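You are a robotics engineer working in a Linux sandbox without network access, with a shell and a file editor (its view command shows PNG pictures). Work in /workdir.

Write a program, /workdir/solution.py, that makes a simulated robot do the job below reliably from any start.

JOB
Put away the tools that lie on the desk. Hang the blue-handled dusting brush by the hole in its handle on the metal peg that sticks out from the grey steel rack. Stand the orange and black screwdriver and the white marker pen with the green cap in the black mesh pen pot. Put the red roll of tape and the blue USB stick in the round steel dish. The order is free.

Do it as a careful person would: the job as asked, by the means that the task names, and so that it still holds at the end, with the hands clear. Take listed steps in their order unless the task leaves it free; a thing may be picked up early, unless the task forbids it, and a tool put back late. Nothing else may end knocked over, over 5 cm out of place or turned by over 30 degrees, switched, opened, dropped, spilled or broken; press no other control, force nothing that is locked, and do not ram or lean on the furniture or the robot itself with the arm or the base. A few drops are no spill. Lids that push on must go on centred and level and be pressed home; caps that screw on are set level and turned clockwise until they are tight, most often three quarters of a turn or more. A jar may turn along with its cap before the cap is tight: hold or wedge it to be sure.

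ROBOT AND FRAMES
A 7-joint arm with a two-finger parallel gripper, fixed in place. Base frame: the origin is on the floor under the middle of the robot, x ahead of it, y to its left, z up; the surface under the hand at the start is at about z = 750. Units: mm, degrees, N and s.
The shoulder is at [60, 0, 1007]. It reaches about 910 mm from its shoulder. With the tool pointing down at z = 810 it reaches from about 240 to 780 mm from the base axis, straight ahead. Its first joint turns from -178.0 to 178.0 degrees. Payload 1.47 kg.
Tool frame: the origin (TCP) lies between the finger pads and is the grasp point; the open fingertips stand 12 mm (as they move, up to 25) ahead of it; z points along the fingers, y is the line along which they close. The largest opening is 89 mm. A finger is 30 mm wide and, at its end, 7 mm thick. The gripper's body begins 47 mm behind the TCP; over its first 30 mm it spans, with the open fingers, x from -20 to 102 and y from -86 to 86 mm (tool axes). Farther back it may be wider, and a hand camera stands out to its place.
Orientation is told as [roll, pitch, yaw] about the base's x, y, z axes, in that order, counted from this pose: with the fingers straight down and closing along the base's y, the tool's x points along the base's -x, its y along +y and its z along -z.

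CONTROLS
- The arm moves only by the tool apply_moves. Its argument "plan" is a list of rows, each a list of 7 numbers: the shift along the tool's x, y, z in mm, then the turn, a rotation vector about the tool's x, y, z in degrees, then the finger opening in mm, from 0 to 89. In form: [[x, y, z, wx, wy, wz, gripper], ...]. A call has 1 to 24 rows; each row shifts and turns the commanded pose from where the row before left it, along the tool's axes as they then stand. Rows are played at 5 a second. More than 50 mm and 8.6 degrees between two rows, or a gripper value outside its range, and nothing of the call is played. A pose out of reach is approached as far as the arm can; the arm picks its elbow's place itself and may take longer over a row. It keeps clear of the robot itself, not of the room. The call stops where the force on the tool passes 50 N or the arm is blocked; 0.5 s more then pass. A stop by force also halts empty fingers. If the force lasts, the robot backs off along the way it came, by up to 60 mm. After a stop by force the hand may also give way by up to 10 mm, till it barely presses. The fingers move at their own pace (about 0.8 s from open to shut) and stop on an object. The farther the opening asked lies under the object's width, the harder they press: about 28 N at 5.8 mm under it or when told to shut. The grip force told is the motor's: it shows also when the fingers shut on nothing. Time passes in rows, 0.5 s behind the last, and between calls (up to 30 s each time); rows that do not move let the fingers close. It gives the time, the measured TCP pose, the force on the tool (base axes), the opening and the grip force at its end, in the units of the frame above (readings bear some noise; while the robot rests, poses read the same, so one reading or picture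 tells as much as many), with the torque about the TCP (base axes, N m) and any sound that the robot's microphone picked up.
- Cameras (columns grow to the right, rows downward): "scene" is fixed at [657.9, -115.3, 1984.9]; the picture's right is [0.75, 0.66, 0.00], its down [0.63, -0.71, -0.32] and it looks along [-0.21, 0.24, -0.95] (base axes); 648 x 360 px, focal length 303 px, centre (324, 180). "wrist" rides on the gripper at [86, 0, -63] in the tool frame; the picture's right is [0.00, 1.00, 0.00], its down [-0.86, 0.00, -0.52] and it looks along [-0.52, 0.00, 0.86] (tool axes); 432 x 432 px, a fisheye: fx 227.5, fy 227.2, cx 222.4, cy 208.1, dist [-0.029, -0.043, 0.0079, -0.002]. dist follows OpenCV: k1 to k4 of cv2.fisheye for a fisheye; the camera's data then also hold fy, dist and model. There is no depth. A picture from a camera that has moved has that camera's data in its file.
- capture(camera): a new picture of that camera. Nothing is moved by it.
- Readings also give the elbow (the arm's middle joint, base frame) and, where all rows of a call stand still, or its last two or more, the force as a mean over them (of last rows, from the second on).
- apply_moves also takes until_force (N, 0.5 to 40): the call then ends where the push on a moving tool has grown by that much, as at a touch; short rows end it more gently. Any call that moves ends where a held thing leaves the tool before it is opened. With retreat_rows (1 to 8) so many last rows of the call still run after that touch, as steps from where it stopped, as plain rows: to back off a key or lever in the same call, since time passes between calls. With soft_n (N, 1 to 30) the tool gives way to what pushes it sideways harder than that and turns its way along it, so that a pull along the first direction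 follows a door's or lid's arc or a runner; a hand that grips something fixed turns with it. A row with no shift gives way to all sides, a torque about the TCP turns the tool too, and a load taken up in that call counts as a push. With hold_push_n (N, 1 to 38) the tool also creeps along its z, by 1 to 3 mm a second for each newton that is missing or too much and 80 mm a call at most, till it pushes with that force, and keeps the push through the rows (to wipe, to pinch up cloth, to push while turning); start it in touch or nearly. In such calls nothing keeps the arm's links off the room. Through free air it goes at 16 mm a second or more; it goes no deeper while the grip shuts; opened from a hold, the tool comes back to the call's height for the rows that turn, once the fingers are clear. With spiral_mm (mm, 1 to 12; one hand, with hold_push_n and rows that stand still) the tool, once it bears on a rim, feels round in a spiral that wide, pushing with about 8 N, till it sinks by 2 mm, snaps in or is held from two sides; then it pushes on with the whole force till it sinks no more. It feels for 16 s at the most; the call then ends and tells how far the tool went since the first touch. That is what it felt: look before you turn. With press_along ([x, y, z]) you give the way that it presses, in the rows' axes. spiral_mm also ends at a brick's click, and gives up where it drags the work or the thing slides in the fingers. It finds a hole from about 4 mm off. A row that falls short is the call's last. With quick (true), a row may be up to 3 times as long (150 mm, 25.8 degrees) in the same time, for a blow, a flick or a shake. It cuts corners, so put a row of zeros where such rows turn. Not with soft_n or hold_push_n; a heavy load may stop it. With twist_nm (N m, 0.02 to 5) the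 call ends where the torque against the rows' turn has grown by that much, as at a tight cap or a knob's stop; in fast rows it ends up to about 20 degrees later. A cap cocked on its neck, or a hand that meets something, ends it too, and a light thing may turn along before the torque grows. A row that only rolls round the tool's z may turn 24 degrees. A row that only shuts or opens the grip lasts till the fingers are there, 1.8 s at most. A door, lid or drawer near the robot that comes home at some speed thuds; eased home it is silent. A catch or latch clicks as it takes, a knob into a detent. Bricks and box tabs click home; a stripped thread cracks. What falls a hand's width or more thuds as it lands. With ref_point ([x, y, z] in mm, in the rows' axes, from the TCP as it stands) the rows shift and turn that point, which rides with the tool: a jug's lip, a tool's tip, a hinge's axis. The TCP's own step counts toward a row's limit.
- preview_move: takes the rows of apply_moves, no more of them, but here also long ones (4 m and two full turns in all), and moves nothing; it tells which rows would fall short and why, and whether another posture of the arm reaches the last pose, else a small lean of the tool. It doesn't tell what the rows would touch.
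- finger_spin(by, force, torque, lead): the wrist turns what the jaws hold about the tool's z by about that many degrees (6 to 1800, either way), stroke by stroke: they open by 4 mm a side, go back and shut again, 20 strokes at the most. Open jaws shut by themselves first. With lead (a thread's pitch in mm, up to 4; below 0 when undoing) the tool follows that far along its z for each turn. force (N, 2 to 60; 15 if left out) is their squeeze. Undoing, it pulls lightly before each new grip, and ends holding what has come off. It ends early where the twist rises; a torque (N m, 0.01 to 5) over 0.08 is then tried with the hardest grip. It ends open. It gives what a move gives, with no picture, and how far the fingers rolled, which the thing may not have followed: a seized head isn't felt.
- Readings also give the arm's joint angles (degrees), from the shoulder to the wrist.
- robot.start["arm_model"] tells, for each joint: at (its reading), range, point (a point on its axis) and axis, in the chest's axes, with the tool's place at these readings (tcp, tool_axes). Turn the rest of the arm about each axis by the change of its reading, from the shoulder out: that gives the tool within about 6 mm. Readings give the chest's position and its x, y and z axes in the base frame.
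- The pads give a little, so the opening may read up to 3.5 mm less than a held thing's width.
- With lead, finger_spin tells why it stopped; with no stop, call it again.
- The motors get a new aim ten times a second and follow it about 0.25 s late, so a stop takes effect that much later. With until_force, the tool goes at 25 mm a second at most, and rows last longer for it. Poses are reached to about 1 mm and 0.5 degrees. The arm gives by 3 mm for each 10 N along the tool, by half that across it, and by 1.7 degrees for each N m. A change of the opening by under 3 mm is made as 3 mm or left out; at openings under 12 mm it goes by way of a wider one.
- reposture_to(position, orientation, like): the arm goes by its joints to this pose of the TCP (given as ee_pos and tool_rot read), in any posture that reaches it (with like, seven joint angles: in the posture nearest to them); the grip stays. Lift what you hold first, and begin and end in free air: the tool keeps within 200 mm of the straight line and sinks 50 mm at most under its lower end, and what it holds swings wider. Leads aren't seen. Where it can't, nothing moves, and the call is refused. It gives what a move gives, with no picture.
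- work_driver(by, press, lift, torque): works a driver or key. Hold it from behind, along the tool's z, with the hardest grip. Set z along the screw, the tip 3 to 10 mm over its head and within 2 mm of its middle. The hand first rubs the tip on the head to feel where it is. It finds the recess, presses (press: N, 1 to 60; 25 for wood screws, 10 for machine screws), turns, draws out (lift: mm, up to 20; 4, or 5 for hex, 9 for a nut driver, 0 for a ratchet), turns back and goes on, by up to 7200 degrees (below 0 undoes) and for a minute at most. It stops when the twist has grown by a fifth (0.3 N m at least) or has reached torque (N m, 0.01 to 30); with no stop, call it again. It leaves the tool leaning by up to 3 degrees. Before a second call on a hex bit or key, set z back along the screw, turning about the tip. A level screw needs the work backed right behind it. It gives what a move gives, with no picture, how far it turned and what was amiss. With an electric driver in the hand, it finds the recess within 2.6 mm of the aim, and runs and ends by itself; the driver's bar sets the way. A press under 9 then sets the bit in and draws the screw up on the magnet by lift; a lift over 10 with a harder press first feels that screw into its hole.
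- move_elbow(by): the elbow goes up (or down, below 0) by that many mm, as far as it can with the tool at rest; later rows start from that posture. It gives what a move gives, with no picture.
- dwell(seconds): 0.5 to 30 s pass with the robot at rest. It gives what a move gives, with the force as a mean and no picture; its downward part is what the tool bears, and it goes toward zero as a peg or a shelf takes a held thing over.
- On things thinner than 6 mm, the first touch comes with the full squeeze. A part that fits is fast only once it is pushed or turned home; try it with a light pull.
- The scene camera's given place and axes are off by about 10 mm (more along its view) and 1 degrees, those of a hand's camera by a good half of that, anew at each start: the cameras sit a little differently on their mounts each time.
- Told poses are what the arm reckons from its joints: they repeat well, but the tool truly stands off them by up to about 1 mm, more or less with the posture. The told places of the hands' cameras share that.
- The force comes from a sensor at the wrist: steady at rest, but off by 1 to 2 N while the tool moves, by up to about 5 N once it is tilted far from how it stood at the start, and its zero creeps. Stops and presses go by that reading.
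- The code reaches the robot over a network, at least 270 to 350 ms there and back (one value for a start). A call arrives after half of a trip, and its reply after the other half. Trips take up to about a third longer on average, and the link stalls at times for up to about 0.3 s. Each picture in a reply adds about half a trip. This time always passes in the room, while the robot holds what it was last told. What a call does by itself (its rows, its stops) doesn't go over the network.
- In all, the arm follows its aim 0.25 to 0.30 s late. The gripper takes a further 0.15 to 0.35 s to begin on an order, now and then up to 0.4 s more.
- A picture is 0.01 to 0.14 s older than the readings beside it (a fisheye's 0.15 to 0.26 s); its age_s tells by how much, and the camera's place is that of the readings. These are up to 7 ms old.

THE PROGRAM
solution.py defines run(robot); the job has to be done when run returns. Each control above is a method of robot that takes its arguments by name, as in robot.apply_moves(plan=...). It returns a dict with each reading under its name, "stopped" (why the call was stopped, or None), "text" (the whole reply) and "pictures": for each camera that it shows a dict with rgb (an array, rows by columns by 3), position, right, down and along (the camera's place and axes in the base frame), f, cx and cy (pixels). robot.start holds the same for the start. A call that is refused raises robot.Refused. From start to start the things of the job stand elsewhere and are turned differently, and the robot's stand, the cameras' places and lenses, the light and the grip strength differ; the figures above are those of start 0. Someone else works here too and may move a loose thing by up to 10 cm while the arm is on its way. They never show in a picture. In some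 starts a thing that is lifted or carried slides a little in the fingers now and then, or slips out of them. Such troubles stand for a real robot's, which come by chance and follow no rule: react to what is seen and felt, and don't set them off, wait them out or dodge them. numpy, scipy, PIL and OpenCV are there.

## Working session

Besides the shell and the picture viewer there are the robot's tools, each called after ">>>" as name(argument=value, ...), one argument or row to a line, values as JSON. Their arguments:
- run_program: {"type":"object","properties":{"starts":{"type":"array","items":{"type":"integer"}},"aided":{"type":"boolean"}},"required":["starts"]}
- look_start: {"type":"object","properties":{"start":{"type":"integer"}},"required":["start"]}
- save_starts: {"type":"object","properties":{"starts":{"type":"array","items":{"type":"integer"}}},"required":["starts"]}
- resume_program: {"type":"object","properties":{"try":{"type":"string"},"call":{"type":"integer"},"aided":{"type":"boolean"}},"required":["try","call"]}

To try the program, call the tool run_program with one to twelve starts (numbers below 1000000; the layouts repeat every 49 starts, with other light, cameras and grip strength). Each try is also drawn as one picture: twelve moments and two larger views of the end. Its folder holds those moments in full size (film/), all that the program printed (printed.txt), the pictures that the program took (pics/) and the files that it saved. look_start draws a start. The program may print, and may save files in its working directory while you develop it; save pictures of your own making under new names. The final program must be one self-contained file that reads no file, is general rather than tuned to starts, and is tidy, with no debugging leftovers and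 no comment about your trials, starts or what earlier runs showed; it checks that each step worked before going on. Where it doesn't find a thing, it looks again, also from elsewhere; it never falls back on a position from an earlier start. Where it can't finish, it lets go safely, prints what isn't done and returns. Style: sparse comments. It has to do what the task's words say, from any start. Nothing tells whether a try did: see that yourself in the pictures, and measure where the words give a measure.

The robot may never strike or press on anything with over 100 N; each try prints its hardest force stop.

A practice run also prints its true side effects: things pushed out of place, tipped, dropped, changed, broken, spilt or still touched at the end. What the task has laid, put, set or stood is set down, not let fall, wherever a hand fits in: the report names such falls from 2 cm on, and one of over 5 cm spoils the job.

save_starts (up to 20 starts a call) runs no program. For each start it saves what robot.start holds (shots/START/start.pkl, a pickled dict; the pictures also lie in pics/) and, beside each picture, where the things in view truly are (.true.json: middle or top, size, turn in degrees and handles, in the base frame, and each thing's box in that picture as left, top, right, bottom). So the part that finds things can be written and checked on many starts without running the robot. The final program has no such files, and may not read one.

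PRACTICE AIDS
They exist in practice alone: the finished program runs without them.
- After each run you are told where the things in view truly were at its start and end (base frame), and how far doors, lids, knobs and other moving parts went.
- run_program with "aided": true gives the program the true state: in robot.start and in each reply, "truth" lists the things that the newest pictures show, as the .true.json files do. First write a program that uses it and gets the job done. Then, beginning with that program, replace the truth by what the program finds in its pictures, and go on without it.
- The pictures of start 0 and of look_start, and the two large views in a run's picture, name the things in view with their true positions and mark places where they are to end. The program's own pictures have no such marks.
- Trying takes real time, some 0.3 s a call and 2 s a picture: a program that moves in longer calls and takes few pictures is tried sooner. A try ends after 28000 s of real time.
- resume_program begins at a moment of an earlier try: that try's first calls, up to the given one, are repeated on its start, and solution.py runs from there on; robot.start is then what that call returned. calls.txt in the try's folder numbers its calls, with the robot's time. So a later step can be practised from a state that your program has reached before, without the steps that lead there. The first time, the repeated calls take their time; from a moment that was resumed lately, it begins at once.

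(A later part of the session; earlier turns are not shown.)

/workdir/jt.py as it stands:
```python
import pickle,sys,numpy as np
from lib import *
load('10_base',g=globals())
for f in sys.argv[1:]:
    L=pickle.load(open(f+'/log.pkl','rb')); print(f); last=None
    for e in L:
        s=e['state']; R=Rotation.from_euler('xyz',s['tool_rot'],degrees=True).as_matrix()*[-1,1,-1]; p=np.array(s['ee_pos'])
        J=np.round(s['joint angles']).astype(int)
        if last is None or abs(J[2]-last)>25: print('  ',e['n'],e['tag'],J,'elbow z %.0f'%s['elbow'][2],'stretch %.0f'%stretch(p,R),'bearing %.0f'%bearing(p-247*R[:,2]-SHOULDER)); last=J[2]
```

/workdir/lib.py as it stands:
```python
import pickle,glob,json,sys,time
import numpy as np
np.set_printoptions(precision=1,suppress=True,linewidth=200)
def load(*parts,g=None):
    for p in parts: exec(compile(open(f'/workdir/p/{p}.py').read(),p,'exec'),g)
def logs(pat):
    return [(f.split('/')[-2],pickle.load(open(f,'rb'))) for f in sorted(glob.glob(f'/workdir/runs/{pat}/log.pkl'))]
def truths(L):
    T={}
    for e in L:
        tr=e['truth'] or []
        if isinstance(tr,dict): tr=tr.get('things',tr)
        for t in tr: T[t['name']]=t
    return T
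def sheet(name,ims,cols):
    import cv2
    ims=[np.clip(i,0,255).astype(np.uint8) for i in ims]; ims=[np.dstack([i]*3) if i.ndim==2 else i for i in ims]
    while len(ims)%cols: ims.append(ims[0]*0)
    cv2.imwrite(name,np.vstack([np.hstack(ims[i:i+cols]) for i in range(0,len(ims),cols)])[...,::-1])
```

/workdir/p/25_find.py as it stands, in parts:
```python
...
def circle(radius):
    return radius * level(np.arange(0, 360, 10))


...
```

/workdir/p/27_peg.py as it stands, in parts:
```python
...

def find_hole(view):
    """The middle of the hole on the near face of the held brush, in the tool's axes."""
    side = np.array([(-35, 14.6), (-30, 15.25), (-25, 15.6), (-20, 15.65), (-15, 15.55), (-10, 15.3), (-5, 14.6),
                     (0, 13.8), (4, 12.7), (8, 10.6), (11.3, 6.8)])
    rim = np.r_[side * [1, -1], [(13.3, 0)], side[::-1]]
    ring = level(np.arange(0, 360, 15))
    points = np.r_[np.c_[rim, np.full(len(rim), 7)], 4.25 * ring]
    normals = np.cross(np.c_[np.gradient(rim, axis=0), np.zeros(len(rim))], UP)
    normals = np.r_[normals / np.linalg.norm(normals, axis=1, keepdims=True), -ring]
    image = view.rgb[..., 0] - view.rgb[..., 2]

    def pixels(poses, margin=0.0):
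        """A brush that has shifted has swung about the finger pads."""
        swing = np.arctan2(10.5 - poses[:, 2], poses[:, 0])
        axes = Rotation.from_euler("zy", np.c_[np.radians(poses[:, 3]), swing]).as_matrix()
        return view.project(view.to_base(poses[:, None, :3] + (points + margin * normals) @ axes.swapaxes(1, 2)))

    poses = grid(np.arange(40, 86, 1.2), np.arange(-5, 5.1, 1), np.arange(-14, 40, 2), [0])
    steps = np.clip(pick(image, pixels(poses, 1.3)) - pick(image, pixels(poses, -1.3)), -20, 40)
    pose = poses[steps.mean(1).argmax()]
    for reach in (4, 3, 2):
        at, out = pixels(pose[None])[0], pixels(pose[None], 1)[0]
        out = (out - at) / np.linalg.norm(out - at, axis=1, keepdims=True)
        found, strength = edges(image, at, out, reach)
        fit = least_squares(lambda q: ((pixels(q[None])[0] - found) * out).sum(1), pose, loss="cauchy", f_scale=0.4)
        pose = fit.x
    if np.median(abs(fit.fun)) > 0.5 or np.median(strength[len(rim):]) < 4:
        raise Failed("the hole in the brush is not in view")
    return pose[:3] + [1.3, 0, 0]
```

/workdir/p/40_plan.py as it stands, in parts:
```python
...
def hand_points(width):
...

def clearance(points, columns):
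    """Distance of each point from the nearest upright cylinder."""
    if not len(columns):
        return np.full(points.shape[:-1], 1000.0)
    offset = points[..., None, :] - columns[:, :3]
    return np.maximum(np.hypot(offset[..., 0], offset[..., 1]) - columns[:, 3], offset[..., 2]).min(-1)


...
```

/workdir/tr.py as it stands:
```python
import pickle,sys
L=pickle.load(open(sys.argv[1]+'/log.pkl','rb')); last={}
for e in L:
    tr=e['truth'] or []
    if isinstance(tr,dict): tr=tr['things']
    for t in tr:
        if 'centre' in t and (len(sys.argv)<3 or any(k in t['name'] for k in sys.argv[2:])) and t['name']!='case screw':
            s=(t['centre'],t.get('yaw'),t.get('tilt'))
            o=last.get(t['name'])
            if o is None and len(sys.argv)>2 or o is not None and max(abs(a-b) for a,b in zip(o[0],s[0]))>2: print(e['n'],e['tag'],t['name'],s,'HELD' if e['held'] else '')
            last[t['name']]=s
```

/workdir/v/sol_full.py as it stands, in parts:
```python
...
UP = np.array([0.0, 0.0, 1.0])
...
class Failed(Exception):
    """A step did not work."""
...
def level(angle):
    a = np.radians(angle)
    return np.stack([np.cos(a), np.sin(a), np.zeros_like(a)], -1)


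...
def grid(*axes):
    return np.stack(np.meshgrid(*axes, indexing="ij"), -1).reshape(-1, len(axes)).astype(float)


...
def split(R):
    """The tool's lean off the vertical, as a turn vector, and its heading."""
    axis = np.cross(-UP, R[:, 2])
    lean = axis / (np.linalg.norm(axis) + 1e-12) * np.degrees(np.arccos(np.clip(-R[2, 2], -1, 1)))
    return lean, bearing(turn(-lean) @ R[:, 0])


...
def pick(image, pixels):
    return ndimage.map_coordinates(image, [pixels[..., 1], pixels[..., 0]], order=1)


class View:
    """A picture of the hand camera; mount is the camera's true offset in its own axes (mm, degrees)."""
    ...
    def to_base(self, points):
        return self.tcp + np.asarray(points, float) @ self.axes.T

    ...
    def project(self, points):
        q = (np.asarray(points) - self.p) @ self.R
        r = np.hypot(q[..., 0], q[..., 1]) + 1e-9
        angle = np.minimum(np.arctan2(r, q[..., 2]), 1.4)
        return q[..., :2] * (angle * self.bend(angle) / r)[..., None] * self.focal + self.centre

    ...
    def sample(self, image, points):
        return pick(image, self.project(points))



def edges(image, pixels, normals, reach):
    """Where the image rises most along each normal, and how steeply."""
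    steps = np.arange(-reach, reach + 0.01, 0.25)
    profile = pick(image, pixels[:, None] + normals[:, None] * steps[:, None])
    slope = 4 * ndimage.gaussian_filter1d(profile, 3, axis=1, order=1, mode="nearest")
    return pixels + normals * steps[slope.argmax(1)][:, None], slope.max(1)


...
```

View /workdir/v/a.png

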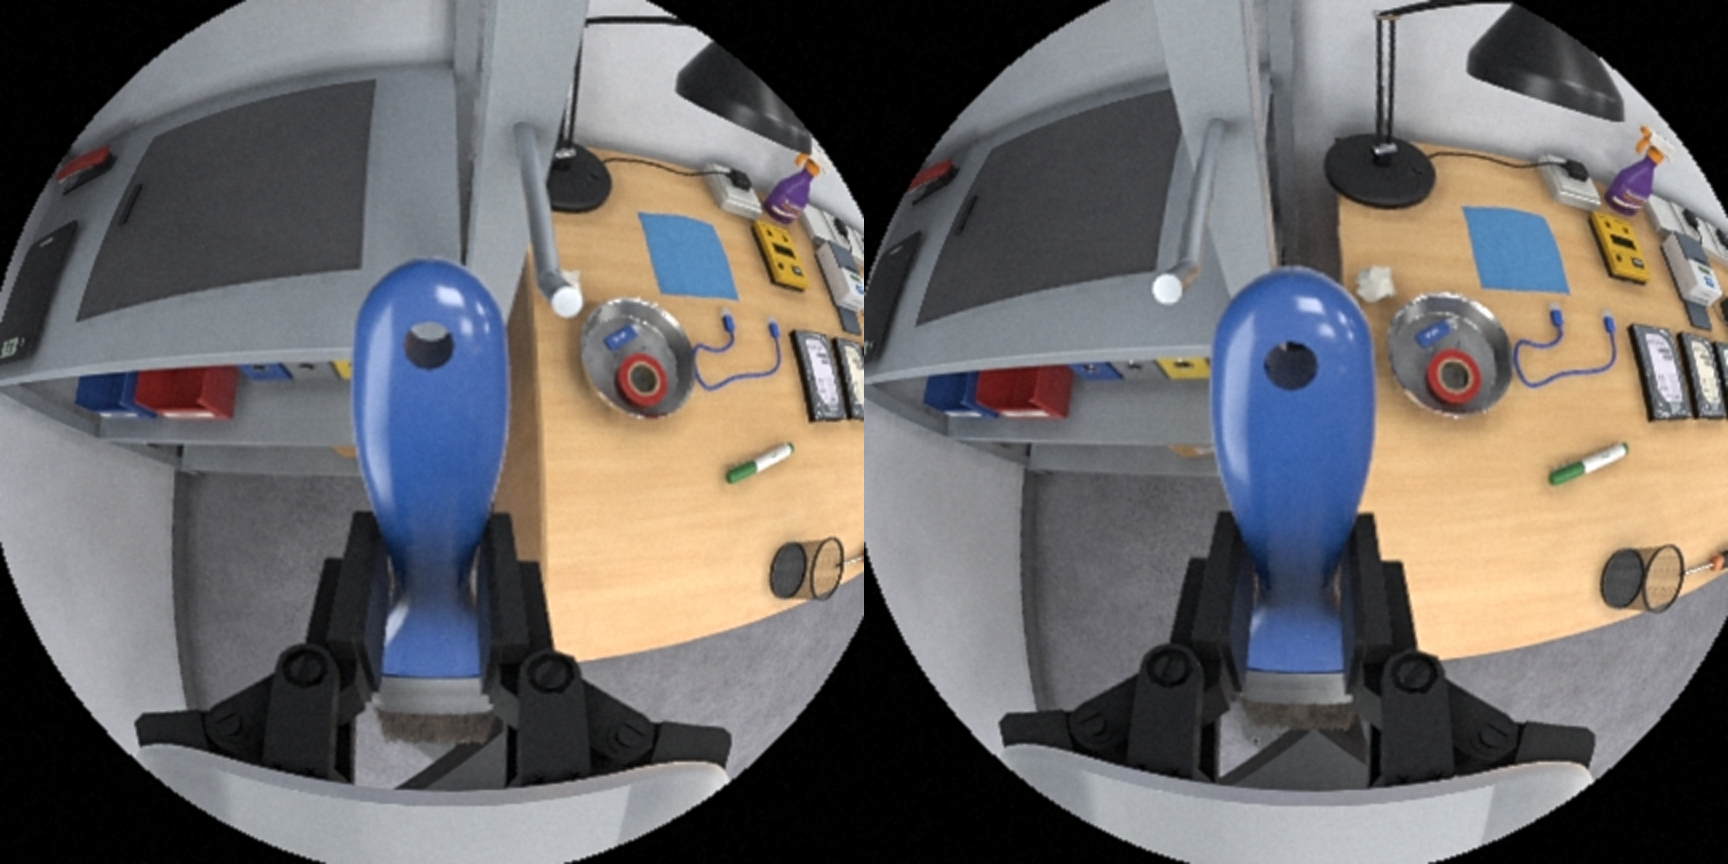

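```bash
cd /workdir && python3 jt.py runs/027_start{4,5,6,8,30,19} runs/026_* runs/025_*; cat t27.py | head -40
```

```text
runs/027_start4
   0 start [  91  -31  -50   81  -26  118 -147] elbow z 1276 stretch 563 bearing 7
   42 hover_over [ 64  36 -80 123  30  53  70] elbow z 1240 stretch 411 bearing -8
   53 survey [-14  26 -47 100  35  32 -22] elbow z 1255 stretch 504 bearing -55
   63 hover_over [ 19  11 -18 121 -10  52 111] elbow z 1286 stretch 425 bearing 3
   105 aim_at_peg [-11 -43  26 145  13  30   8] elbow z 1252 stretch 318 bearing 25
   164 inspect_peg [  5 -86 -26 174   8  36 -40] elbow z 1077 stretch 172 bearing -45
runs/027_start5
   0 start [-39 -23   6  82   2 121 147] elbow z 1298 stretch 567 bearing -29
   42 hover_over [ -15   25   46  110  -22   54 -106] elbow z 1257 stretch 470 bearing 26
   61 check_on [ 21  20  15 122 -25   6  20] elbow z 1266 stretch 416 bearing 39
   74 hover_over [-44 -12  82 136  17  47 -93] elbow z 1295 stretch 358 bearing 39
   84 aim_at_peg [-77  34 154 135 -54  46  61] elbow z 1276 stretch 344 bearing 76
   150 hover_over [-65  88  92  78 -70  61 -33] elbow z 1019 stretch 562 bearing -22
   169 survey [-69  58 122 137 -63  68  45] elbow z 1185 stretch 329 bearing 35
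   173 hover_over [-78  80  90  98 -79  63  -3] elbow z 1056 stretch 493 bearing -21
   200 hover_over [-18  60  57  66 -72 104 137] elbow z 1129 stretch 594 bearing 12
   210 check_on [-64  63 111 130 -79  67  49] elbow z 1155 stretch 357 bearing 25
   236 check_on [-31  65  85 116 -97  52  54] elbow z 1126 stretch 417 bearing 39
runs/027_start6
   0 start [-41 -27  12  89   6 118 152] elbow z 1291 stretch 544 bearing -19
   95 hover_over [-56 -17  93 133  23  49 -50] elbow z 1287 stretch 372 bearing 39
   105 aim_at_peg [-75  35 154 135 -55  47  61] elbow z 1275 stretch 348 bearing 76
   168 hover_over [-39  62  67  83 -96  68  87] elbow z 1126 stretch 546 bearing 5
   181 survey [-75  57  94 106 -80  58  44] elbow z 1170 stretch 463 bearing -7
   187 survey [-73  55 124 138 -60  65  43] elbow z 1199 stretch 326 bearing 35
   191 hover_over [-38  53  60  91 -89  62  92] elbow z 1164 stretch 517 bearing 8
   200 check_on [-73  52 116 135 -64  58  45] elbow z 1207 stretch 338 bearing 29
   229 hover_over [-60  34  78 123 -73  59 104] elbow z 1242 stretch 391 bearing 13
   238 check_on [-73  52 116 135 -64  59  44] elbow z 1206 stretch 339 bearing 29
   241 stand_in_pot [-38  54  82  78 -15  95  84] elbow z 1175 stretch 574 bearing 9
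   249 check_on [-77  48 118 129 -60  60  42] elbow z 1221 stretch 371 bearing 24
   256 hover_over [-44  58  72  92 -65  64  41] elbow z 1150 stretch 518 bearing 6
   278 check_on [-77  48 118 130 -59  59  41] elbow z 1221 stretch 368 bearing 25
   287 check_on [-28  51  76 116 -88  40  55] elbow z 1180 stretch 416 bearing 39
runs/027_start8
   0 start [  90  -46  -32   80  -34  136 -139] elbow z 1243 stretch 559 bearing -8
   74 hover_over [ 12   5  21 130  -2  46  77] elbow z 1295 stretch 389 bearing 33
   142 inspect_peg [ 68 -65 -27 170   3  14 -31] elbow z 1174 stretch 193 bearing 25
   146 hover_over [-17  -7  43 146 -53  36 110] elbow z 1303 stretch 292 bearing 34
   173 hover_over [-14  44  14  74 -21  55  48] elbow z 1184 stretch 584 bearing -4
runs/027_start30
   0 start [  93  -34  -46   85  -27  117 -141] elbow z 1269 stretch 550 bearing 10
   42 hover_over [ 46  26 -11 100  21  52 -84] elbow z 1247 stretch 507 bearing 35
   53 survey [ 29  27 -39  96  29  33 -19] elbow z 1250 stretch 520 bearing -4
   72 check_on [ 37  14   2 128  -3   4   2] elbow z 1278 stretch 396 bearing 39
   95 hover_over [-29   4  50 139  12  20 -31] elbow z 1297 stretch 345 bearing 19
   107 survey [-25  23  24  97 -17  30  11] elbow z 1258 stretch 517 bearing -4
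   204 inspect_peg [ 66 -64 -22 170  12  14 -36] elbow z 1180 stretch 193 bearing 26
   208 hover_over [ 150  -27 -146  120    2    4  -27] elbow z 1248 stretch 433 bearing -2
   244 check_on [ 134   20 -110  131   39   29  -28] elbow z 1289 stretch 373 bearing 26
   267 inspect_peg [ 175   70 -153  162   87   67  -82] elbow z 1152 stretch 192 bearing 26
runs/027_start19
   0 start [  90  -39  -43   91  -28  116 -140] elbow z 1259 stretch 530 bearing 8
   38 check_on [ 57  20 -16 122  27   6 -22] elbow z 1266 stretch 415 bearing 39
   74 hover_over [ 11  10  30 124  -7  48  12] elbow z 1287 stretch 416 bearing 40
   172 inspect_peg [ 54 -80 -14 175  18  28 -36] elbow z 1107 stretch 164 bearing 19
   175 inspect_peg [ 71 -65 -46 156  13  39 -66] elbow z 1164 stretch 262 bearing 3
   182 survey [ 122   22 -116  131   39   33  -28] elbow z 1287 stretch 372 bearing 10
   188 inspect_peg [ 173   84 -160  168   79   78  -76] elbow z 1084 stretch 164 bearing 19
   199 survey [ 136   15 -128  133   26   28  -18] elbow z 1298 stretch 371 bearing 10
   205 inspect_peg [ 172   84 -161  168   79   78  -77] elbow z 1085 stretch 164 bearing 18
   213 hover_over [106  60 -80 124  46  34  36] elbow z 1145 stretch 403 bearing 38
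   222 check_on [ 153   34 -141  144   33   44  -25] elbow z 1272 stretch 315 bearing 16
   249 check_on [ 66 -37 -44 143 -39  47  29] elbow z 1264 stretch 314 bearing 17
   252 stand_in_pot [103 -94 -79 107 -18  79 -74] elbow z 995 stretch 482 bearing -17
   260 check_on [ 58 -34 -40 137 -32  50  24] elbow z 1272 stretch 349 bearing 11
   278 hunt [ 104  -10 -112  124  -23   21   17] elbow z 1292 stretch 412 bearing -9
   291 survey [ 70 -18 -58 132 -30  30  21] elbow z 1294 stretch 372 bearing 10
   315 check_on [ 167  -30 -129  117  -66   18   47] elbow z 1243 stretch 417 bearing 39
runs/026_start1
   0 start [  62  -22  -18   77   -8  124 -139] elbow z 1297 stretch 577 bearing 30
   51 check_on [ 30   4  14 132  -4  12   3] elbow z 1296 stretch 380 bearing 44
   84 aim_at_peg [ 22 -56  40 144  32  39   0] elbow z 1204 stretch 315 bearing 82
   145 inspect_peg [ 39 -97  -8 177  29  49 -42] elbow z 1021 stretch 150 bearing 4
   215 hover_over [ 18  50 -34  66  36  83  38] elbow z 1163 stretch 601 bearing -2
runs/026_start3
   0 start [  87  -47  -32   83  -33  135 -141] elbow z 1238 stretch 551 bearing -10
   74 hover_over [  23   -7    5  142    1   44 -110] elbow z 1304 stretch 331 bearing 28
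   84 aim_at_peg [ 12 -49  42 140  39  36 -12] elbow z 1229 stretch 328 bearing 68
   141 inspect_peg [ 40 -75 -15 170  36  37 -59] elbow z 1133 stretch 180 bearing 3
   145 hover_over [ 141  -56 -135   66  -11   70  -89] elbow z 1140 stretch 604 bearing -14
   181 hover_over [ 65  68 -69  65  34  76  98] elbow z 1099 stretch 602 bearing 31
   184 hunt [ 72 -55 -33 152 -34  66  29] elbow z 1211 stretch 273 bearing 31
   187 hunt [101 -11 -69 132 -24  22  18] elbow z 1298 stretch 376 bearing 32
   191 hover_over [ 170  -64 -142   47  -34   64   30] elbow z 1100 stretch 634 bearing 5
   194 hunt [ 79 -58 -36 151 -39  70  34] elbow z 1197 stretch 274 bearing 31
   197 hunt [112 -19 -78 130 -41  26  29] elbow z 1287 stretch 377 bearing 32
   200 hunt [ 138  -26 -117  110  -45   30   30] elbow z 1259 stretch 461 bearing 15
   203 hunt [ 60 -36 -53 141 -45  44  33] elbow z 1263 stretch 323 bearing 3
   207 hover_over [ 170  -65 -124   54  -46   69  -21] elbow z 1103 stretch 622 bearing 14
   210 hunt [ 72 -55 -32 153 -34  66  29] elbow z 1210 stretch 270 bearing 31
   213 hunt [100 -10 -68 132 -24  22  17] elbow z 1299 stretch 376 bearing 32
   216 hunt [ 145  -21 -126  110  -35   27   24] elbow z 1268 stretch 462 bearing 15
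   226 hunt [ 66 -52 -28 153 -29  64  25] elbow z 1222 stretch 273 bearing 30
   229 hunt [ 86  -7 -54 133 -14  20  10] elbow z 1302 stretch 375 bearing 32
   239 hover_over [ 170  -64 -127   55  -42   68  -22] elbow z 1108 stretch 621 bearing 14
   242 hunt [ 69 -54 -30 152 -31  65  26] elbow z 1217 stretch 272 bearing 30
   245 hunt [ 93  -8 -61 132 -17  21  13] elbow z 1301 stretch 377 bearing 32
   256 survey [ 112   18 -108  129   36   27  -26] elbow z 1291 stretch 384 bearing 6
   263 hover_over [ 143  -45 -140   79  -29   67   32] elbow z 1187 stretch 571 bearing -10
   282 check_on [124 -33 -96 109 -53  41  34] elbow z 1251 stretch 461 bearing 17
   295 survey [ 93 -35 -57 136 -47  45  34] elbow z 1262 stretch 345 bearing 29
   298 check_on [ 128  -26 -101  109  -44   38   28] elbow z 1266 stretch 465 bearing 18
   304 hunt [ 74 -56 -34 152 -35  68  30] elbow z 1207 stretch 273 bearing 31
   307 hunt [104 -12 -72 131 -28  23  20] elbow z 1297 stretch 376 bearing 32
   310 hunt [ 144  -22 -125  110  -37   27   26] elbow z 1267 stretch 462 bearing 15
   335 check_on [ 81  17 -68 111  29  32 -20] elbow z 1282 stretch 464 bearing 18
   342 hover_over [ 39  56 -36  60  36  58 -54] elbow z 1134 stretch 612 bearing 20
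   399 survey [ 117   14 -112  129   29   26  -21] elbow z 1296 stretch 385 bearing 6
   405 check_on [ 82  17 -69 110  29  32 -19] elbow z 1281 stretch 465 bearing 18
   411 inspect_peg [ 63 -86 -38 171 -18  33 -23] elbow z 1067 stretch 181 bearing 3
   414 check_on [ 176  -25 -143  118  -51   13   38] elbow z 1254 stretch 423 bearing 34
   417 hunt [ 74 -56 -34 152 -36  67  31] elbow z 1205 stretch 271 bearing 31
   420 hunt [105 -13 -72 131 -28  23  21] elbow z 1296 stretch 377 bearing 32
   423 hunt [ 143  -22 -124  110  -38   27   26] elbow z 1267 stretch 461 bearing 15
   448 check_on [ 81  16 -68 111  29  32 -20] elbow z 1283 stretch 463 bearing 18
   460 inspect_peg [ 63 -86 -39 172 -19  33 -23] elbow z 1068 stretch 180 bearing 3
   463 check_on [ 175  -26 -143  118  -52   13   39] elbow z 1253 stretch 422 bearing 34
runs/025_start10
   0 start [ 85  -9   1  81   0 108 -95] elbow z 1305 stretch 568 bearing 86
   74 take [ 51   6  35 129  -5  46 -52] elbow z 1294 stretch 393 bearing 85
   149 take [111 -78 -91  96 -42  86 -89] elbow z 1067 stretch 512 bearing -13
   158 check_on [108 -29 -45 136 -33  43  24] elbow z 1281 stretch 354 bearing 59
   172 take [ 94 -39 -72 145 -45  58 -19] elbow z 1245 stretch 303 bearing 20
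   181 check_on [104 -28 -41 136 -30  42  22] elbow z 1284 stretch 352 bearing 58
runs/025_start15
   0 start [  86  -30  -40   85  -21  118 -140] elbow z 1281 stretch 553 bearing 15
   38 in_place [  1  15  -7 135  32  -2 -27] elbow z 1277 stretch 358 bearing -11
   43 take [  3  -6 -41 142 -17  32  40] elbow z 1302 stretch 327 bearing -36
   61 in_place [  4  14 -10 135  34  -2 -28] elbow z 1278 stretch 356 bearing -11
   64 locate_peg [ 18 -55 -50 133  17  72 -78] elbow z 1202 stretch 372 bearing -58
   75 take [ -8 -10  -7 145  -2  44 -19] elbow z 1305 stretch 316 bearing -15
   85 aim_at_peg [ -3 -53  22 150   8  36  14] elbow z 1222 stretch 291 bearing 31
   135 in_place [  -4 -106  -29  177    3   54  -36] elbow z 972 stretch 152 bearing -64
runs/025_start2
   0 start [-39 -20  10  74   4 125 152] elbow z 1300 stretch 586 bearing -22
   5 survey [-39  20 -23 100  15  28 -10] elbow z 1265 stretch 506 bearing -59
   28 check_on [-16   4   6 131   0  12   0] elbow z 1295 stretch 384 bearing -10
   63 locate_peg [ -38  -23  -20  124   47   97 -110] elbow z 1296 stretch 395 bearing -62
   84 aim_at_peg [-13 -57  21 152  21  38  -4] elbow z 1208 stretch 281 bearing 19
   144 in_place [-13 -92 -33 172  12  55 -53] elbow z 1038 stretch 179 bearing -71
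runs/025_start23
   0 start [  40  -10   -3   90    0  100 -143] elbow z 1305 stretch 541 bearing 36
   42 take [ 36  19  35 117  -9  36 -21] elbow z 1270 stretch 442 bearing 68
   60 in_place [ 54  28   8 114 -21   6  16] elbow z 1240 stretch 453 bearing 64
   69 locate_peg [ 35 -46  40 136  64  33 -44] elbow z 1240 stretch 335 bearing 85
   74 take [-25 -21  93 132  28  51  74] elbow z 1279 stretch 374 bearing 71
   84 aim_at_peg [ 50  21  66  90 -66  71  84] elbow z 1272 stretch 525 bearing 106
   134 in_place [ 54 -42  38 156 -21   1  49] elbow z 1252 stretch 260 bearing 109
   139 take [ -6   4   9 139 -79   6  86] elbow z 1296 stretch 301 bearing 15
   162 take [  38   22  -32  110   35   82 -151] elbow z 1263 stretch 462 bearing 9
   176 survey [ 52 -31  -6 146  -5  43   4] elbow z 1286 stretch 314 bearing 45
   184 take [  34   39  -42   90   42   96 -160] elbow z 1211 stretch 533 bearing 2
   193 check_on [ 58 -22 -10 138  -7  38   5] elbow z 1298 stretch 350 bearing 47
from lib import *
load('10_base','20_view','25_find','26_desk','27_peg','30_arm','40_plan','50_job',g=globals())
K={'dusting brush':BRUSH,'cross screwdriver':SCREWDRIVER,'marker pen':MARKER,'insulating tape':TAPE,'usb stick':STICK,'pen pot':POT,'steel parts dish':DISH}
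class Rob: pass
for s in map(int,sys.argv[1:]) if sys.argv[1:] else range(40):
    r=Rob(); r.start=pickle.load(open(f'shots/{s}/start.pkl','rb')); T={}
    for f in glob.glob(f'shots/{s}/pics/*.true.json'):
        for t in json.load(open(f))['things']: T[t['name']]=t
    j=Job(r); j.arm.reaches=lambda *g:True
    pg=T['rack peg']; o=np.array(pg['top'])+79*level(pg['yaw'])-254*level(pg['yaw']+90)
    out='%2d %s %.1f'%(s,((j.desk.corner-o)@j.desk.axes.T)[:2].round(),j.desk.heading-90-pg['yaw']); t0=time.time()
    j.things={k:Thing(k,at_height(T[n]['centre'],750),T[n]['yaw']) for n,k in K.items()}
    for k in TOOLS:
        th=j.things[k]
        try: g,fin=j.choose_grasp(th)
        except Failed as e: out+=' | !!!! '+k.name; continue
        p,R=g.on(th); l=split(g.R)[0]
        out+=' | %s %d %s o%d'%(k.name[:2],g.along,np.round([np.degrees(np.arcsin(g.R[:,2]@(g.foot if k in(MARKER,SCREWDRIVER) else unit(g.R[:,0]*[1,1,0])))),np.degrees(np.arcsin(g.R[2,1]))]).astype(int),g.opening-g.width)+('' if fin else ' SHIFT')
        del j.things[k]
        if k in(MARKER,SCREWDRIVER):
            pl=pot_places(g,j.things[POT],j.columns(POT),list(j.in_pot.values()))
            if not pl: out+=' NOPOT'; continue
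            p,R,foot,down=pl[0]; out+=' T%d L%d'%(np.linalg.norm(split(R)[0]),np.degrees(np.arccos(-down[2]))+.5)
            ow=-unit(at_height(down,0)); j.in_pot[k]=foot-(26+(foot-j.things[POT].at)@ow)*ow+np.arange(0,135,6)[:,None]*unit(.55*ow+UP)
    print(out.replace(' | US -5 [12  0] o20','').replace(' | ta 0 [12  0] o20','').replace(' | br -40 [0 0] o22','').replace(' o20',''),'%.0fs'%(time.time()-t0))
```

```bash
cd /workdir && python3 - <<'E'
import re
s=open('p/27_peg.py').read()
i=s.index('def find_hole')
s=s[:i]+'''def find_hole(view, bare=True):
    """The middle of the hole on the near face of the held brush, and the brush's axes, both in the tool's axes."""
    side = np.array([(-35, 14.6), (-30, 15.25), (-25, 15.6), (-20, 15.65), (-15, 15.55), (-10, 15.3), (-5, 14.6),
                     (0, 13.8), (4, 12.7), (8, 10.6), (11.3, 6.8)])
    rim = np.r_[side * [1, -1], [(13.3, 0)], side[::-1]]
    outward = np.cross(np.c_[np.gradient(rim, axis=0), np.zeros(len(rim))], UP)
    ferrule = grid([-117], np.arange(-8, 9, 2), [FERRULE_Z])
    ring = level(np.arange(0, 360 * bare, 15))
    points = np.r_[np.c_[rim, np.full(len(rim), 7)], ferrule, 4.25 * ring]
    normals = np.r_[outward / np.linalg.norm(outward, axis=1, keepdims=True), [(-2.5, 0, 0)] * len(ferrule), -ring]
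    image = view.rgb[..., 0] - view.rgb[..., 2]

    def axes(poses):
        return Rotation.from_euler("zy", poses[..., 3:], degrees=True).as_matrix()

    def pixels(poses, margin=0.0):
        return view.project(view.to_base(poses[:, None, :3] + (points + margin * normals) @ axes(poses).swapaxes(1, 2)))

    def contrast(poses):
        return np.clip(pick(image, pixels(poses, 1.3)) - pick(image, pixels(poses, -1.3)), -20, 40).mean(1)

    # a brush that has shifted has mostly swung about the finger pads
    places = grid(np.arange(40, 86, 1.2), np.arange(-5, 5.1, 1), np.arange(-20, 40, 2), [0])
    poses = np.c_[places, np.degrees(np.arctan2(10.5 - places[:, 2], places[:, 0]))]
    poses = poses[contrast(poses).argmax()] + grid([0], [0], [0], [0], np.arange(-6, 6.1, 0.5))
    pose = poses[contrast(poses).argmax()]
    for reach in (4, 3, 2):
        at, out = pixels(pose[None])[0], pixels(pose[None], 1)[0]
        out = (out - at) / np.linalg.norm(out - at, axis=1, keepdims=True)
        found, strength = edges(image, at, out, reach)
        fit = least_squares(lambda q: ((pixels(q[None])[0] - found) * out).sum(1), pose, loss="cauchy", f_scale=0.4)
        pose = fit.x
    DBG[:] = [pose, np.median(abs(fit.fun)), np.median(strength[:len(rim)]), np.median(strength[len(rim):len(rim)+9]), np.median(strength[-24:]), found]
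    if np.median(abs(fit.fun)) > 0.5 or np.median(strength) < 4:
        raise Failed("the brush's handle is not in view")
    return pose[:3] + [1.3, 0, 0], axes(pose)
FERRULE_Z = 0
DBG = []
'''
open('p/27_peg.py','w').write(s)
E
cat > t34.py <<'E'
from lib import *
load('10_base','20_view','25_find','26_desk','27_peg',g=globals())
for name,L in logs('02[3-9]_*'):
    for e in L:
        if e['tag'] in('aim_at_peg',) and e['held']:
            v=View(e['pic'],e['state']['grip_width'],e['mount'])
            t=[t for t in (e['truth'] or []) if 'brush' in t['name']]
            out=[]
            for bare in (True,False):
                try: find_hole(v,bare)
                except Failed: out.append('FAIL')
                out.append('%s %.2f %.0f %.0f %.0f'%tuple(DBG[:5]))
            pitch=np.degrees(np.arccos(-v.axes[2,2]))
            print(name,e['n'],*out,'true %.1f'%(np.degrees(np.arcsin((t[0]['foot_top_z'][1]-t[0]['foot_top_z'][0]-12)/220))-pitch) if t else '', t[0]['tilt'] if t else '')
E
python3 t34.py
```

```text
024_start0 85 [63.3  0.3 11.5  0.3 -0.8] 0.05 20 19 21 [63.2  0.3 11.4  0.3 -0.7] 0.11 19 19 20 true -0.2 46
024_start0 88 [63.3  0.3 11.4  0.2 -0.7] 0.02 22 20 24 [63.5  0.3 11.5  0.2 -0.8] 0.21 22 20 22 true -0.2 46
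025_start10 84 [59.8  0.5 11.5  0.7  0. ] 0.02 17 19 18 [59.8  0.4 11.3  0.4  0.2] 0.03 17 19 19 true 0.4 46
025_start10 87 [59.8  0.5 11.3  0.7  0.2] 0.13 20 20 21 [59.9  0.5 11.1  0.6  0.2] 0.09 20 20 21 true 0.3 47
025_start15 85 [60.8  0.6 11.9  0.4 -1.1] 0.20 17 19 18 [60.9  0.8 11.5  0.8 -0.9] 0.12 17 19 19 true 0.3 46
025_start15 88 [60.7  0.6 11.9  0.4 -1. ] 0.20 17 20 20 [61.   0.7 11.7  0.7 -1. ] 0.05 17 20 20 true -0.0 46
025_start2 84 [60.2  0.6 11.8  0.6 -0.3] 0.23 18 20 17 [60.2  0.8 11.3  1.1 -0.1] 0.17 17 19 20 true 0.2 46
025_start2 87 [60.2  0.5 11.6  0.5 -0.1] 0.20 18 19 19 [60.3  0.7 12.1  0.9 -0.4] 0.11 18 19 19 true 0.3 46
025_start23 84 [60.  -0.3 10.4 -0.2  0.2] 0.05 20 22 19 [60.  -0.2 10.2  0.2  0.3] 0.03 20 22 22 true 0.4 47
025_start23 87 [59.9 -0.3 10.4 -0.2  0.2] 0.04 20 22 21 [60.  -0.1 10.4  0.1  0.2] 0.02 20 22 22 true 0.4 46
026_start1 84 [60.6  0.1  5.7 -0.1  3.8] 0.04 19 20 19 [60.5  0.2  5.2  0.1  4. ] 0.02 19 20 20 true 4.2 50
026_start1 87 [60.5  0.1  5.8  0.   3.8] 0.08 19 20 20 [60.6  0.2  5.8  0.2  3.8] 0.06 19 20 20 true 3.8 50
026_start3 84 [62.3  0.4 11.1  0.3 -0.6] 0.18 17 17 16 [62.3  0.5 11.   0.5 -0.5] 0.17 16 17 17 true 0.5 46
026_start3 87 [62.3  0.3 11.1  0.1 -0.6] 0.20 15 16 19 [62.4  0.3 11.   0.1 -0.5] 0.18 15 16 16 true 0.5 46
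027_start19 84 [62.1  0.2 11.5  0.4 -0.8] 0.07 22 22 22 [62.   0.2 11.2  0.3 -0.6] 0.04 21 22 22 true 0.4 46
027_start19 87 [61.1  0.2  5.5  0.3  3.4] 0.13 22 23 21 [61.1  0.2  5.3  0.3  3.5] 0.09 22 23 24 true 4.5 51
027_start30 146 [61.3  0.  12.4  0.8 -1. ] 0.20 14 17 16 [61.3 -0.1 12.4  0.4 -1. ] 0.07 14 17 15 true 0.2 46
027_start30 149 [61.5  0.1 11.7  0.5 -0.7] 0.18 15 16 16 [61.4  0.1 11.4  0.5 -0.5] 0.10 16 16 16 true 0.4 46
027_start4 105 [62.   0.6 10.6  0.1 -0.3] 0.13 19 21 20 [62.   0.7 10.5  0.4 -0.3] 0.12 19 20 21 true 0.5 46
027_start4 108 [61.9  0.5 10.7  0.1 -0.4] 0.08 20 22 24 [62.1  0.6 10.9  0.3 -0.5] 0.13 21 21 22 true 0.5 46
027_start5 84 [60.1  0.3 11.1  0.9 -0. ] 0.05 18 20 19 [60.2  0.1 11.2  0.5 -0.1] 0.05 18 20 20 true 0.7 47
027_start5 87 [60.2  0.3 10.6  0.8  0.3] 0.05 22 20 24 [60.3  0.2 10.6  0.6  0.3] 0.06 22 20 21 true 0.3 47
027_start6 105 [60.2 -0.2 10.5  0.3  0.4] 0.05 15 16 15 [60.1 -0.3 10.3  0.   0.5] 0.13 15 16 16 true 0.6 46
027_start6 108 [60.1 -0.2 10.4  0.2  0.6] 0.21 16 16 18 [60.3 -0.2 10.3  0.2  0.5] 0.07 16 16 17 true 0.2 46
027_start8 84 [62.7  0.4 11.6  0.8 -1.1] 0.19 18 19 19 [62.6  0.2 11.6  0.4 -1.1] 0.12 18 19 19 true -0.2 46
027_start8 87 [62.7  0.4 11.3  0.8 -1. ] 0.13 23 20 23 [62.8  0.3 11.2  0.6 -0.9] 0.04 24 20 21 true -0.2 46
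```

```bash
cd /workdir && sed -n 1,28p runs/027_start30/notes.txt | cut -c1-200; python3 tr.py runs/027_start30 dish usb tape | head -20; sed -n 36,56p runs/027_start30/calls.txt; cat runs/027_start30/printed.txt; ls runs/027_start30/film
```

```text
[12] mount [  7.1   4.8 -14.8  -0.1   0.   -0.1] tape 0.83 [-3.6  2.7] 0; USB stick 0.63 [-3.6  0.7] 0; brush 0.70 [-4.4 -0.8] -0; marker 0.77 [-2.7  2. ] -0; screwdriver 0.51 [-1.1 -1.2] -0; pen pot 
[15]   follow dish 0.48 [-5.4 -1.4] 0 moved 2
[15] inspect dish left ['tape', 'USB stick', 'brush', 'marker', 'screwdriver'] specks [[-6.0, -25.0]] 
[16] grasp tape 0 lean [  0. -28.] yaw 0 open 82 bite 7.5 stretch 610 twist -2
[19]   follow tape 0.73 [-3.   2.1] 0 moved 1
[23]   feel False z 777.0 F [0.1 0.4 0. ]
[25] took tape w 61.5
[28]    in hand [2.  0.7 1.2] tilt 5 vs 5 w 61.5
[28]   follow dish 0.63 [-4.3 -0.1] 0 moved 2
[32]   feel True z 800.0 F [ 0.7 -0.   0.9]
[33] let go at [617.2 461.9 799.9] lean 28 J [ 54.  48. -17.  88.  36.  21. -31.]
[38]   follow dish 0.54 [-2.2  1.5] 0 moved 3
[38] inspect dish left ['USB stick', 'brush', 'marker', 'screwdriver'] specks [[-10.0, -28.0], [-4.0, 29.0], [32.0, 9.0]] 
[39] grasp USB stick -5 lean [ 0. 12.] yaw 180 open 38 bite 2.5 stretch 497 twist 68
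[42]   follow USB stick 0.61 [-1.1 -1.9] 0 moved 4
[46]   feel False z 779.5 F [ 0.4 -0.3  0.2]
[47] !! FAILED in take the USB stick is not between the fingers [514.9 374.8 779.4] [ 44.  35.  -9. 102.  26.  42. -90.]
[49] let go at [515.  374.8 779.4] lean 12 J [ 44.  35.  -9. 102.  26.  42. -90.]
[60] grasp USB stick -5 lean [  0. -12.] yaw 0 open 38 bite 2.5 stretch 499 twist -114
[63]   follow USB stick 0.67 [-1.6  2.3] 0 moved 4
[67]   feel False z 780.0 F [ 0.3 -0.2  0.2]
[69] took USB stick w 18.0
[72]    in hand [1.6 0.7 0.9] tilt 21 vs 21 w 18.0
[72]   follow dish 0.63 [-2.  1.] 0 moved 1
[76]   feel True z 794.4 F [ 0.8 -0.5  0.8]
[77] let go at [576.1 442.6 794.2] lean 12 J [ 24.  52.  21.  74.  -6.  52. -65.]
[82]   follow dish 0.53 [-2.1  1.5] 0 moved 1
[82] inspect dish left ['brush', 'marker', 'screwdriver'] specks [[-8.0, -25.0], [-4.0, 31.0], [0.0, 15.0], [10.0, -8.0], [28.0, 8.0]] 
0 start insulating tape ([856.0, 18.0, 759.0], -146.0, 0) 
0 start steel parts dish ([605.0, 442.0, 771.0], -45.0, 0) 
0 start usb stick ([517.0, 374.0, 754.0], -72.0, 0) 
28 check_on insulating tape ([511.0, 367.0, 874.0], -107.0, 5) HELD
38 check_on insulating tape ([621.0, 464.0, 780.0], -100.0, 12) 
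53 survey insulating tape ([630.0, 472.0, 779.0], -94.0, 11) 
53 survey steel parts dish ([614.0, 448.0, 771.0], -41.0, 0) 
53 survey usb stick ([463.0, 377.0, 754.0], -69.0, 0) 
72 check_on usb stick ([533.0, 385.0, 869.0], 39.0, 21) HELD
82 check_on usb stick ([574.0, 451.0, 768.0], 105.0, 0) 
36 81.2 s apply_moves
37 82.5 s dwell
38 82.9 s capture
39 83.7 s preview_move
40 87.6 s apply_moves
41 89.0 s dwell
42 89.3 s capture
43 92.1 s apply_moves
44 94.0 s apply_moves
45 97.8 s apply_moves
46 99.3 s apply_moves
47 101.0 s apply_moves
48 102.3 s apply_moves
49 103.8 s apply_moves
50 105.9 s apply_moves
51 111.7 s apply_moves
52 113.1 s dwell
53 113.5 s capture
54 116.6 s apply_moves
55 117.9 s dwell
56 118.3 s capture
Trouble: the USB stick is not between the fingers
Trouble: the brush has slipped out
Trouble: the arm fell short (None)
00_0s.png
01_24s.png
02_55s.png
03_81s.png
04_106s.png
05_139s.png
06_179s.png
07_224s.png
08_287s.png
09_361s.png
10_449s.png
11_544s.png
```

```bash
cd /workdir && cat > t35.py <<'E'
from lib import *
load('10_base','20_view',g=globals())
L=pickle.load(open('runs/027_start30/log.pkl','rb'))
ims=[]
for n in (72,28,42):
    e=[e for e in L if e['n']==n][0]
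    v=View(e['pic'],e['state']['grip_width'],e['mount'])
    ys=np.arange(-100,100,1/3); zs=np.arange(-80,40,1/3)
    P=np.stack(np.meshgrid(ys,zs),-1); P=np.concatenate([np.full(P.shape[:2]+(1,),15.),P],-1)
    im=np.dstack([v.sample(v.rgb[...,c],v.to_base(P)) for c in range(3)])
    im=np.ascontiguousarray(255*(np.clip(im,0,255)/255)**.5)
    im[::30]=im[::30]*.7+[0,0,70]; im[:,::30]=im[:,::30]*.7+[0,0,70]
    for x,y,z in (globals().update(fingertip=fingertip) or exec(open('p/40_plan.py').read().split('def clearance')[0],globals()) or hand_points(v.width)):
        cv2.circle(im,(int((y+100)*3),int((z+80)*3)),3,(255,0,0),-1)
    cv2.putText(im,'w %.0f'%v.width,(5,350),0,.6,(255,255,0),2)
    ims.append(cv2.resize(im,None,fx=1.4,fy=1.4))
sheet('v/a.png',ims,2)
E
python3 t35.py
```

```text
(no output)
```

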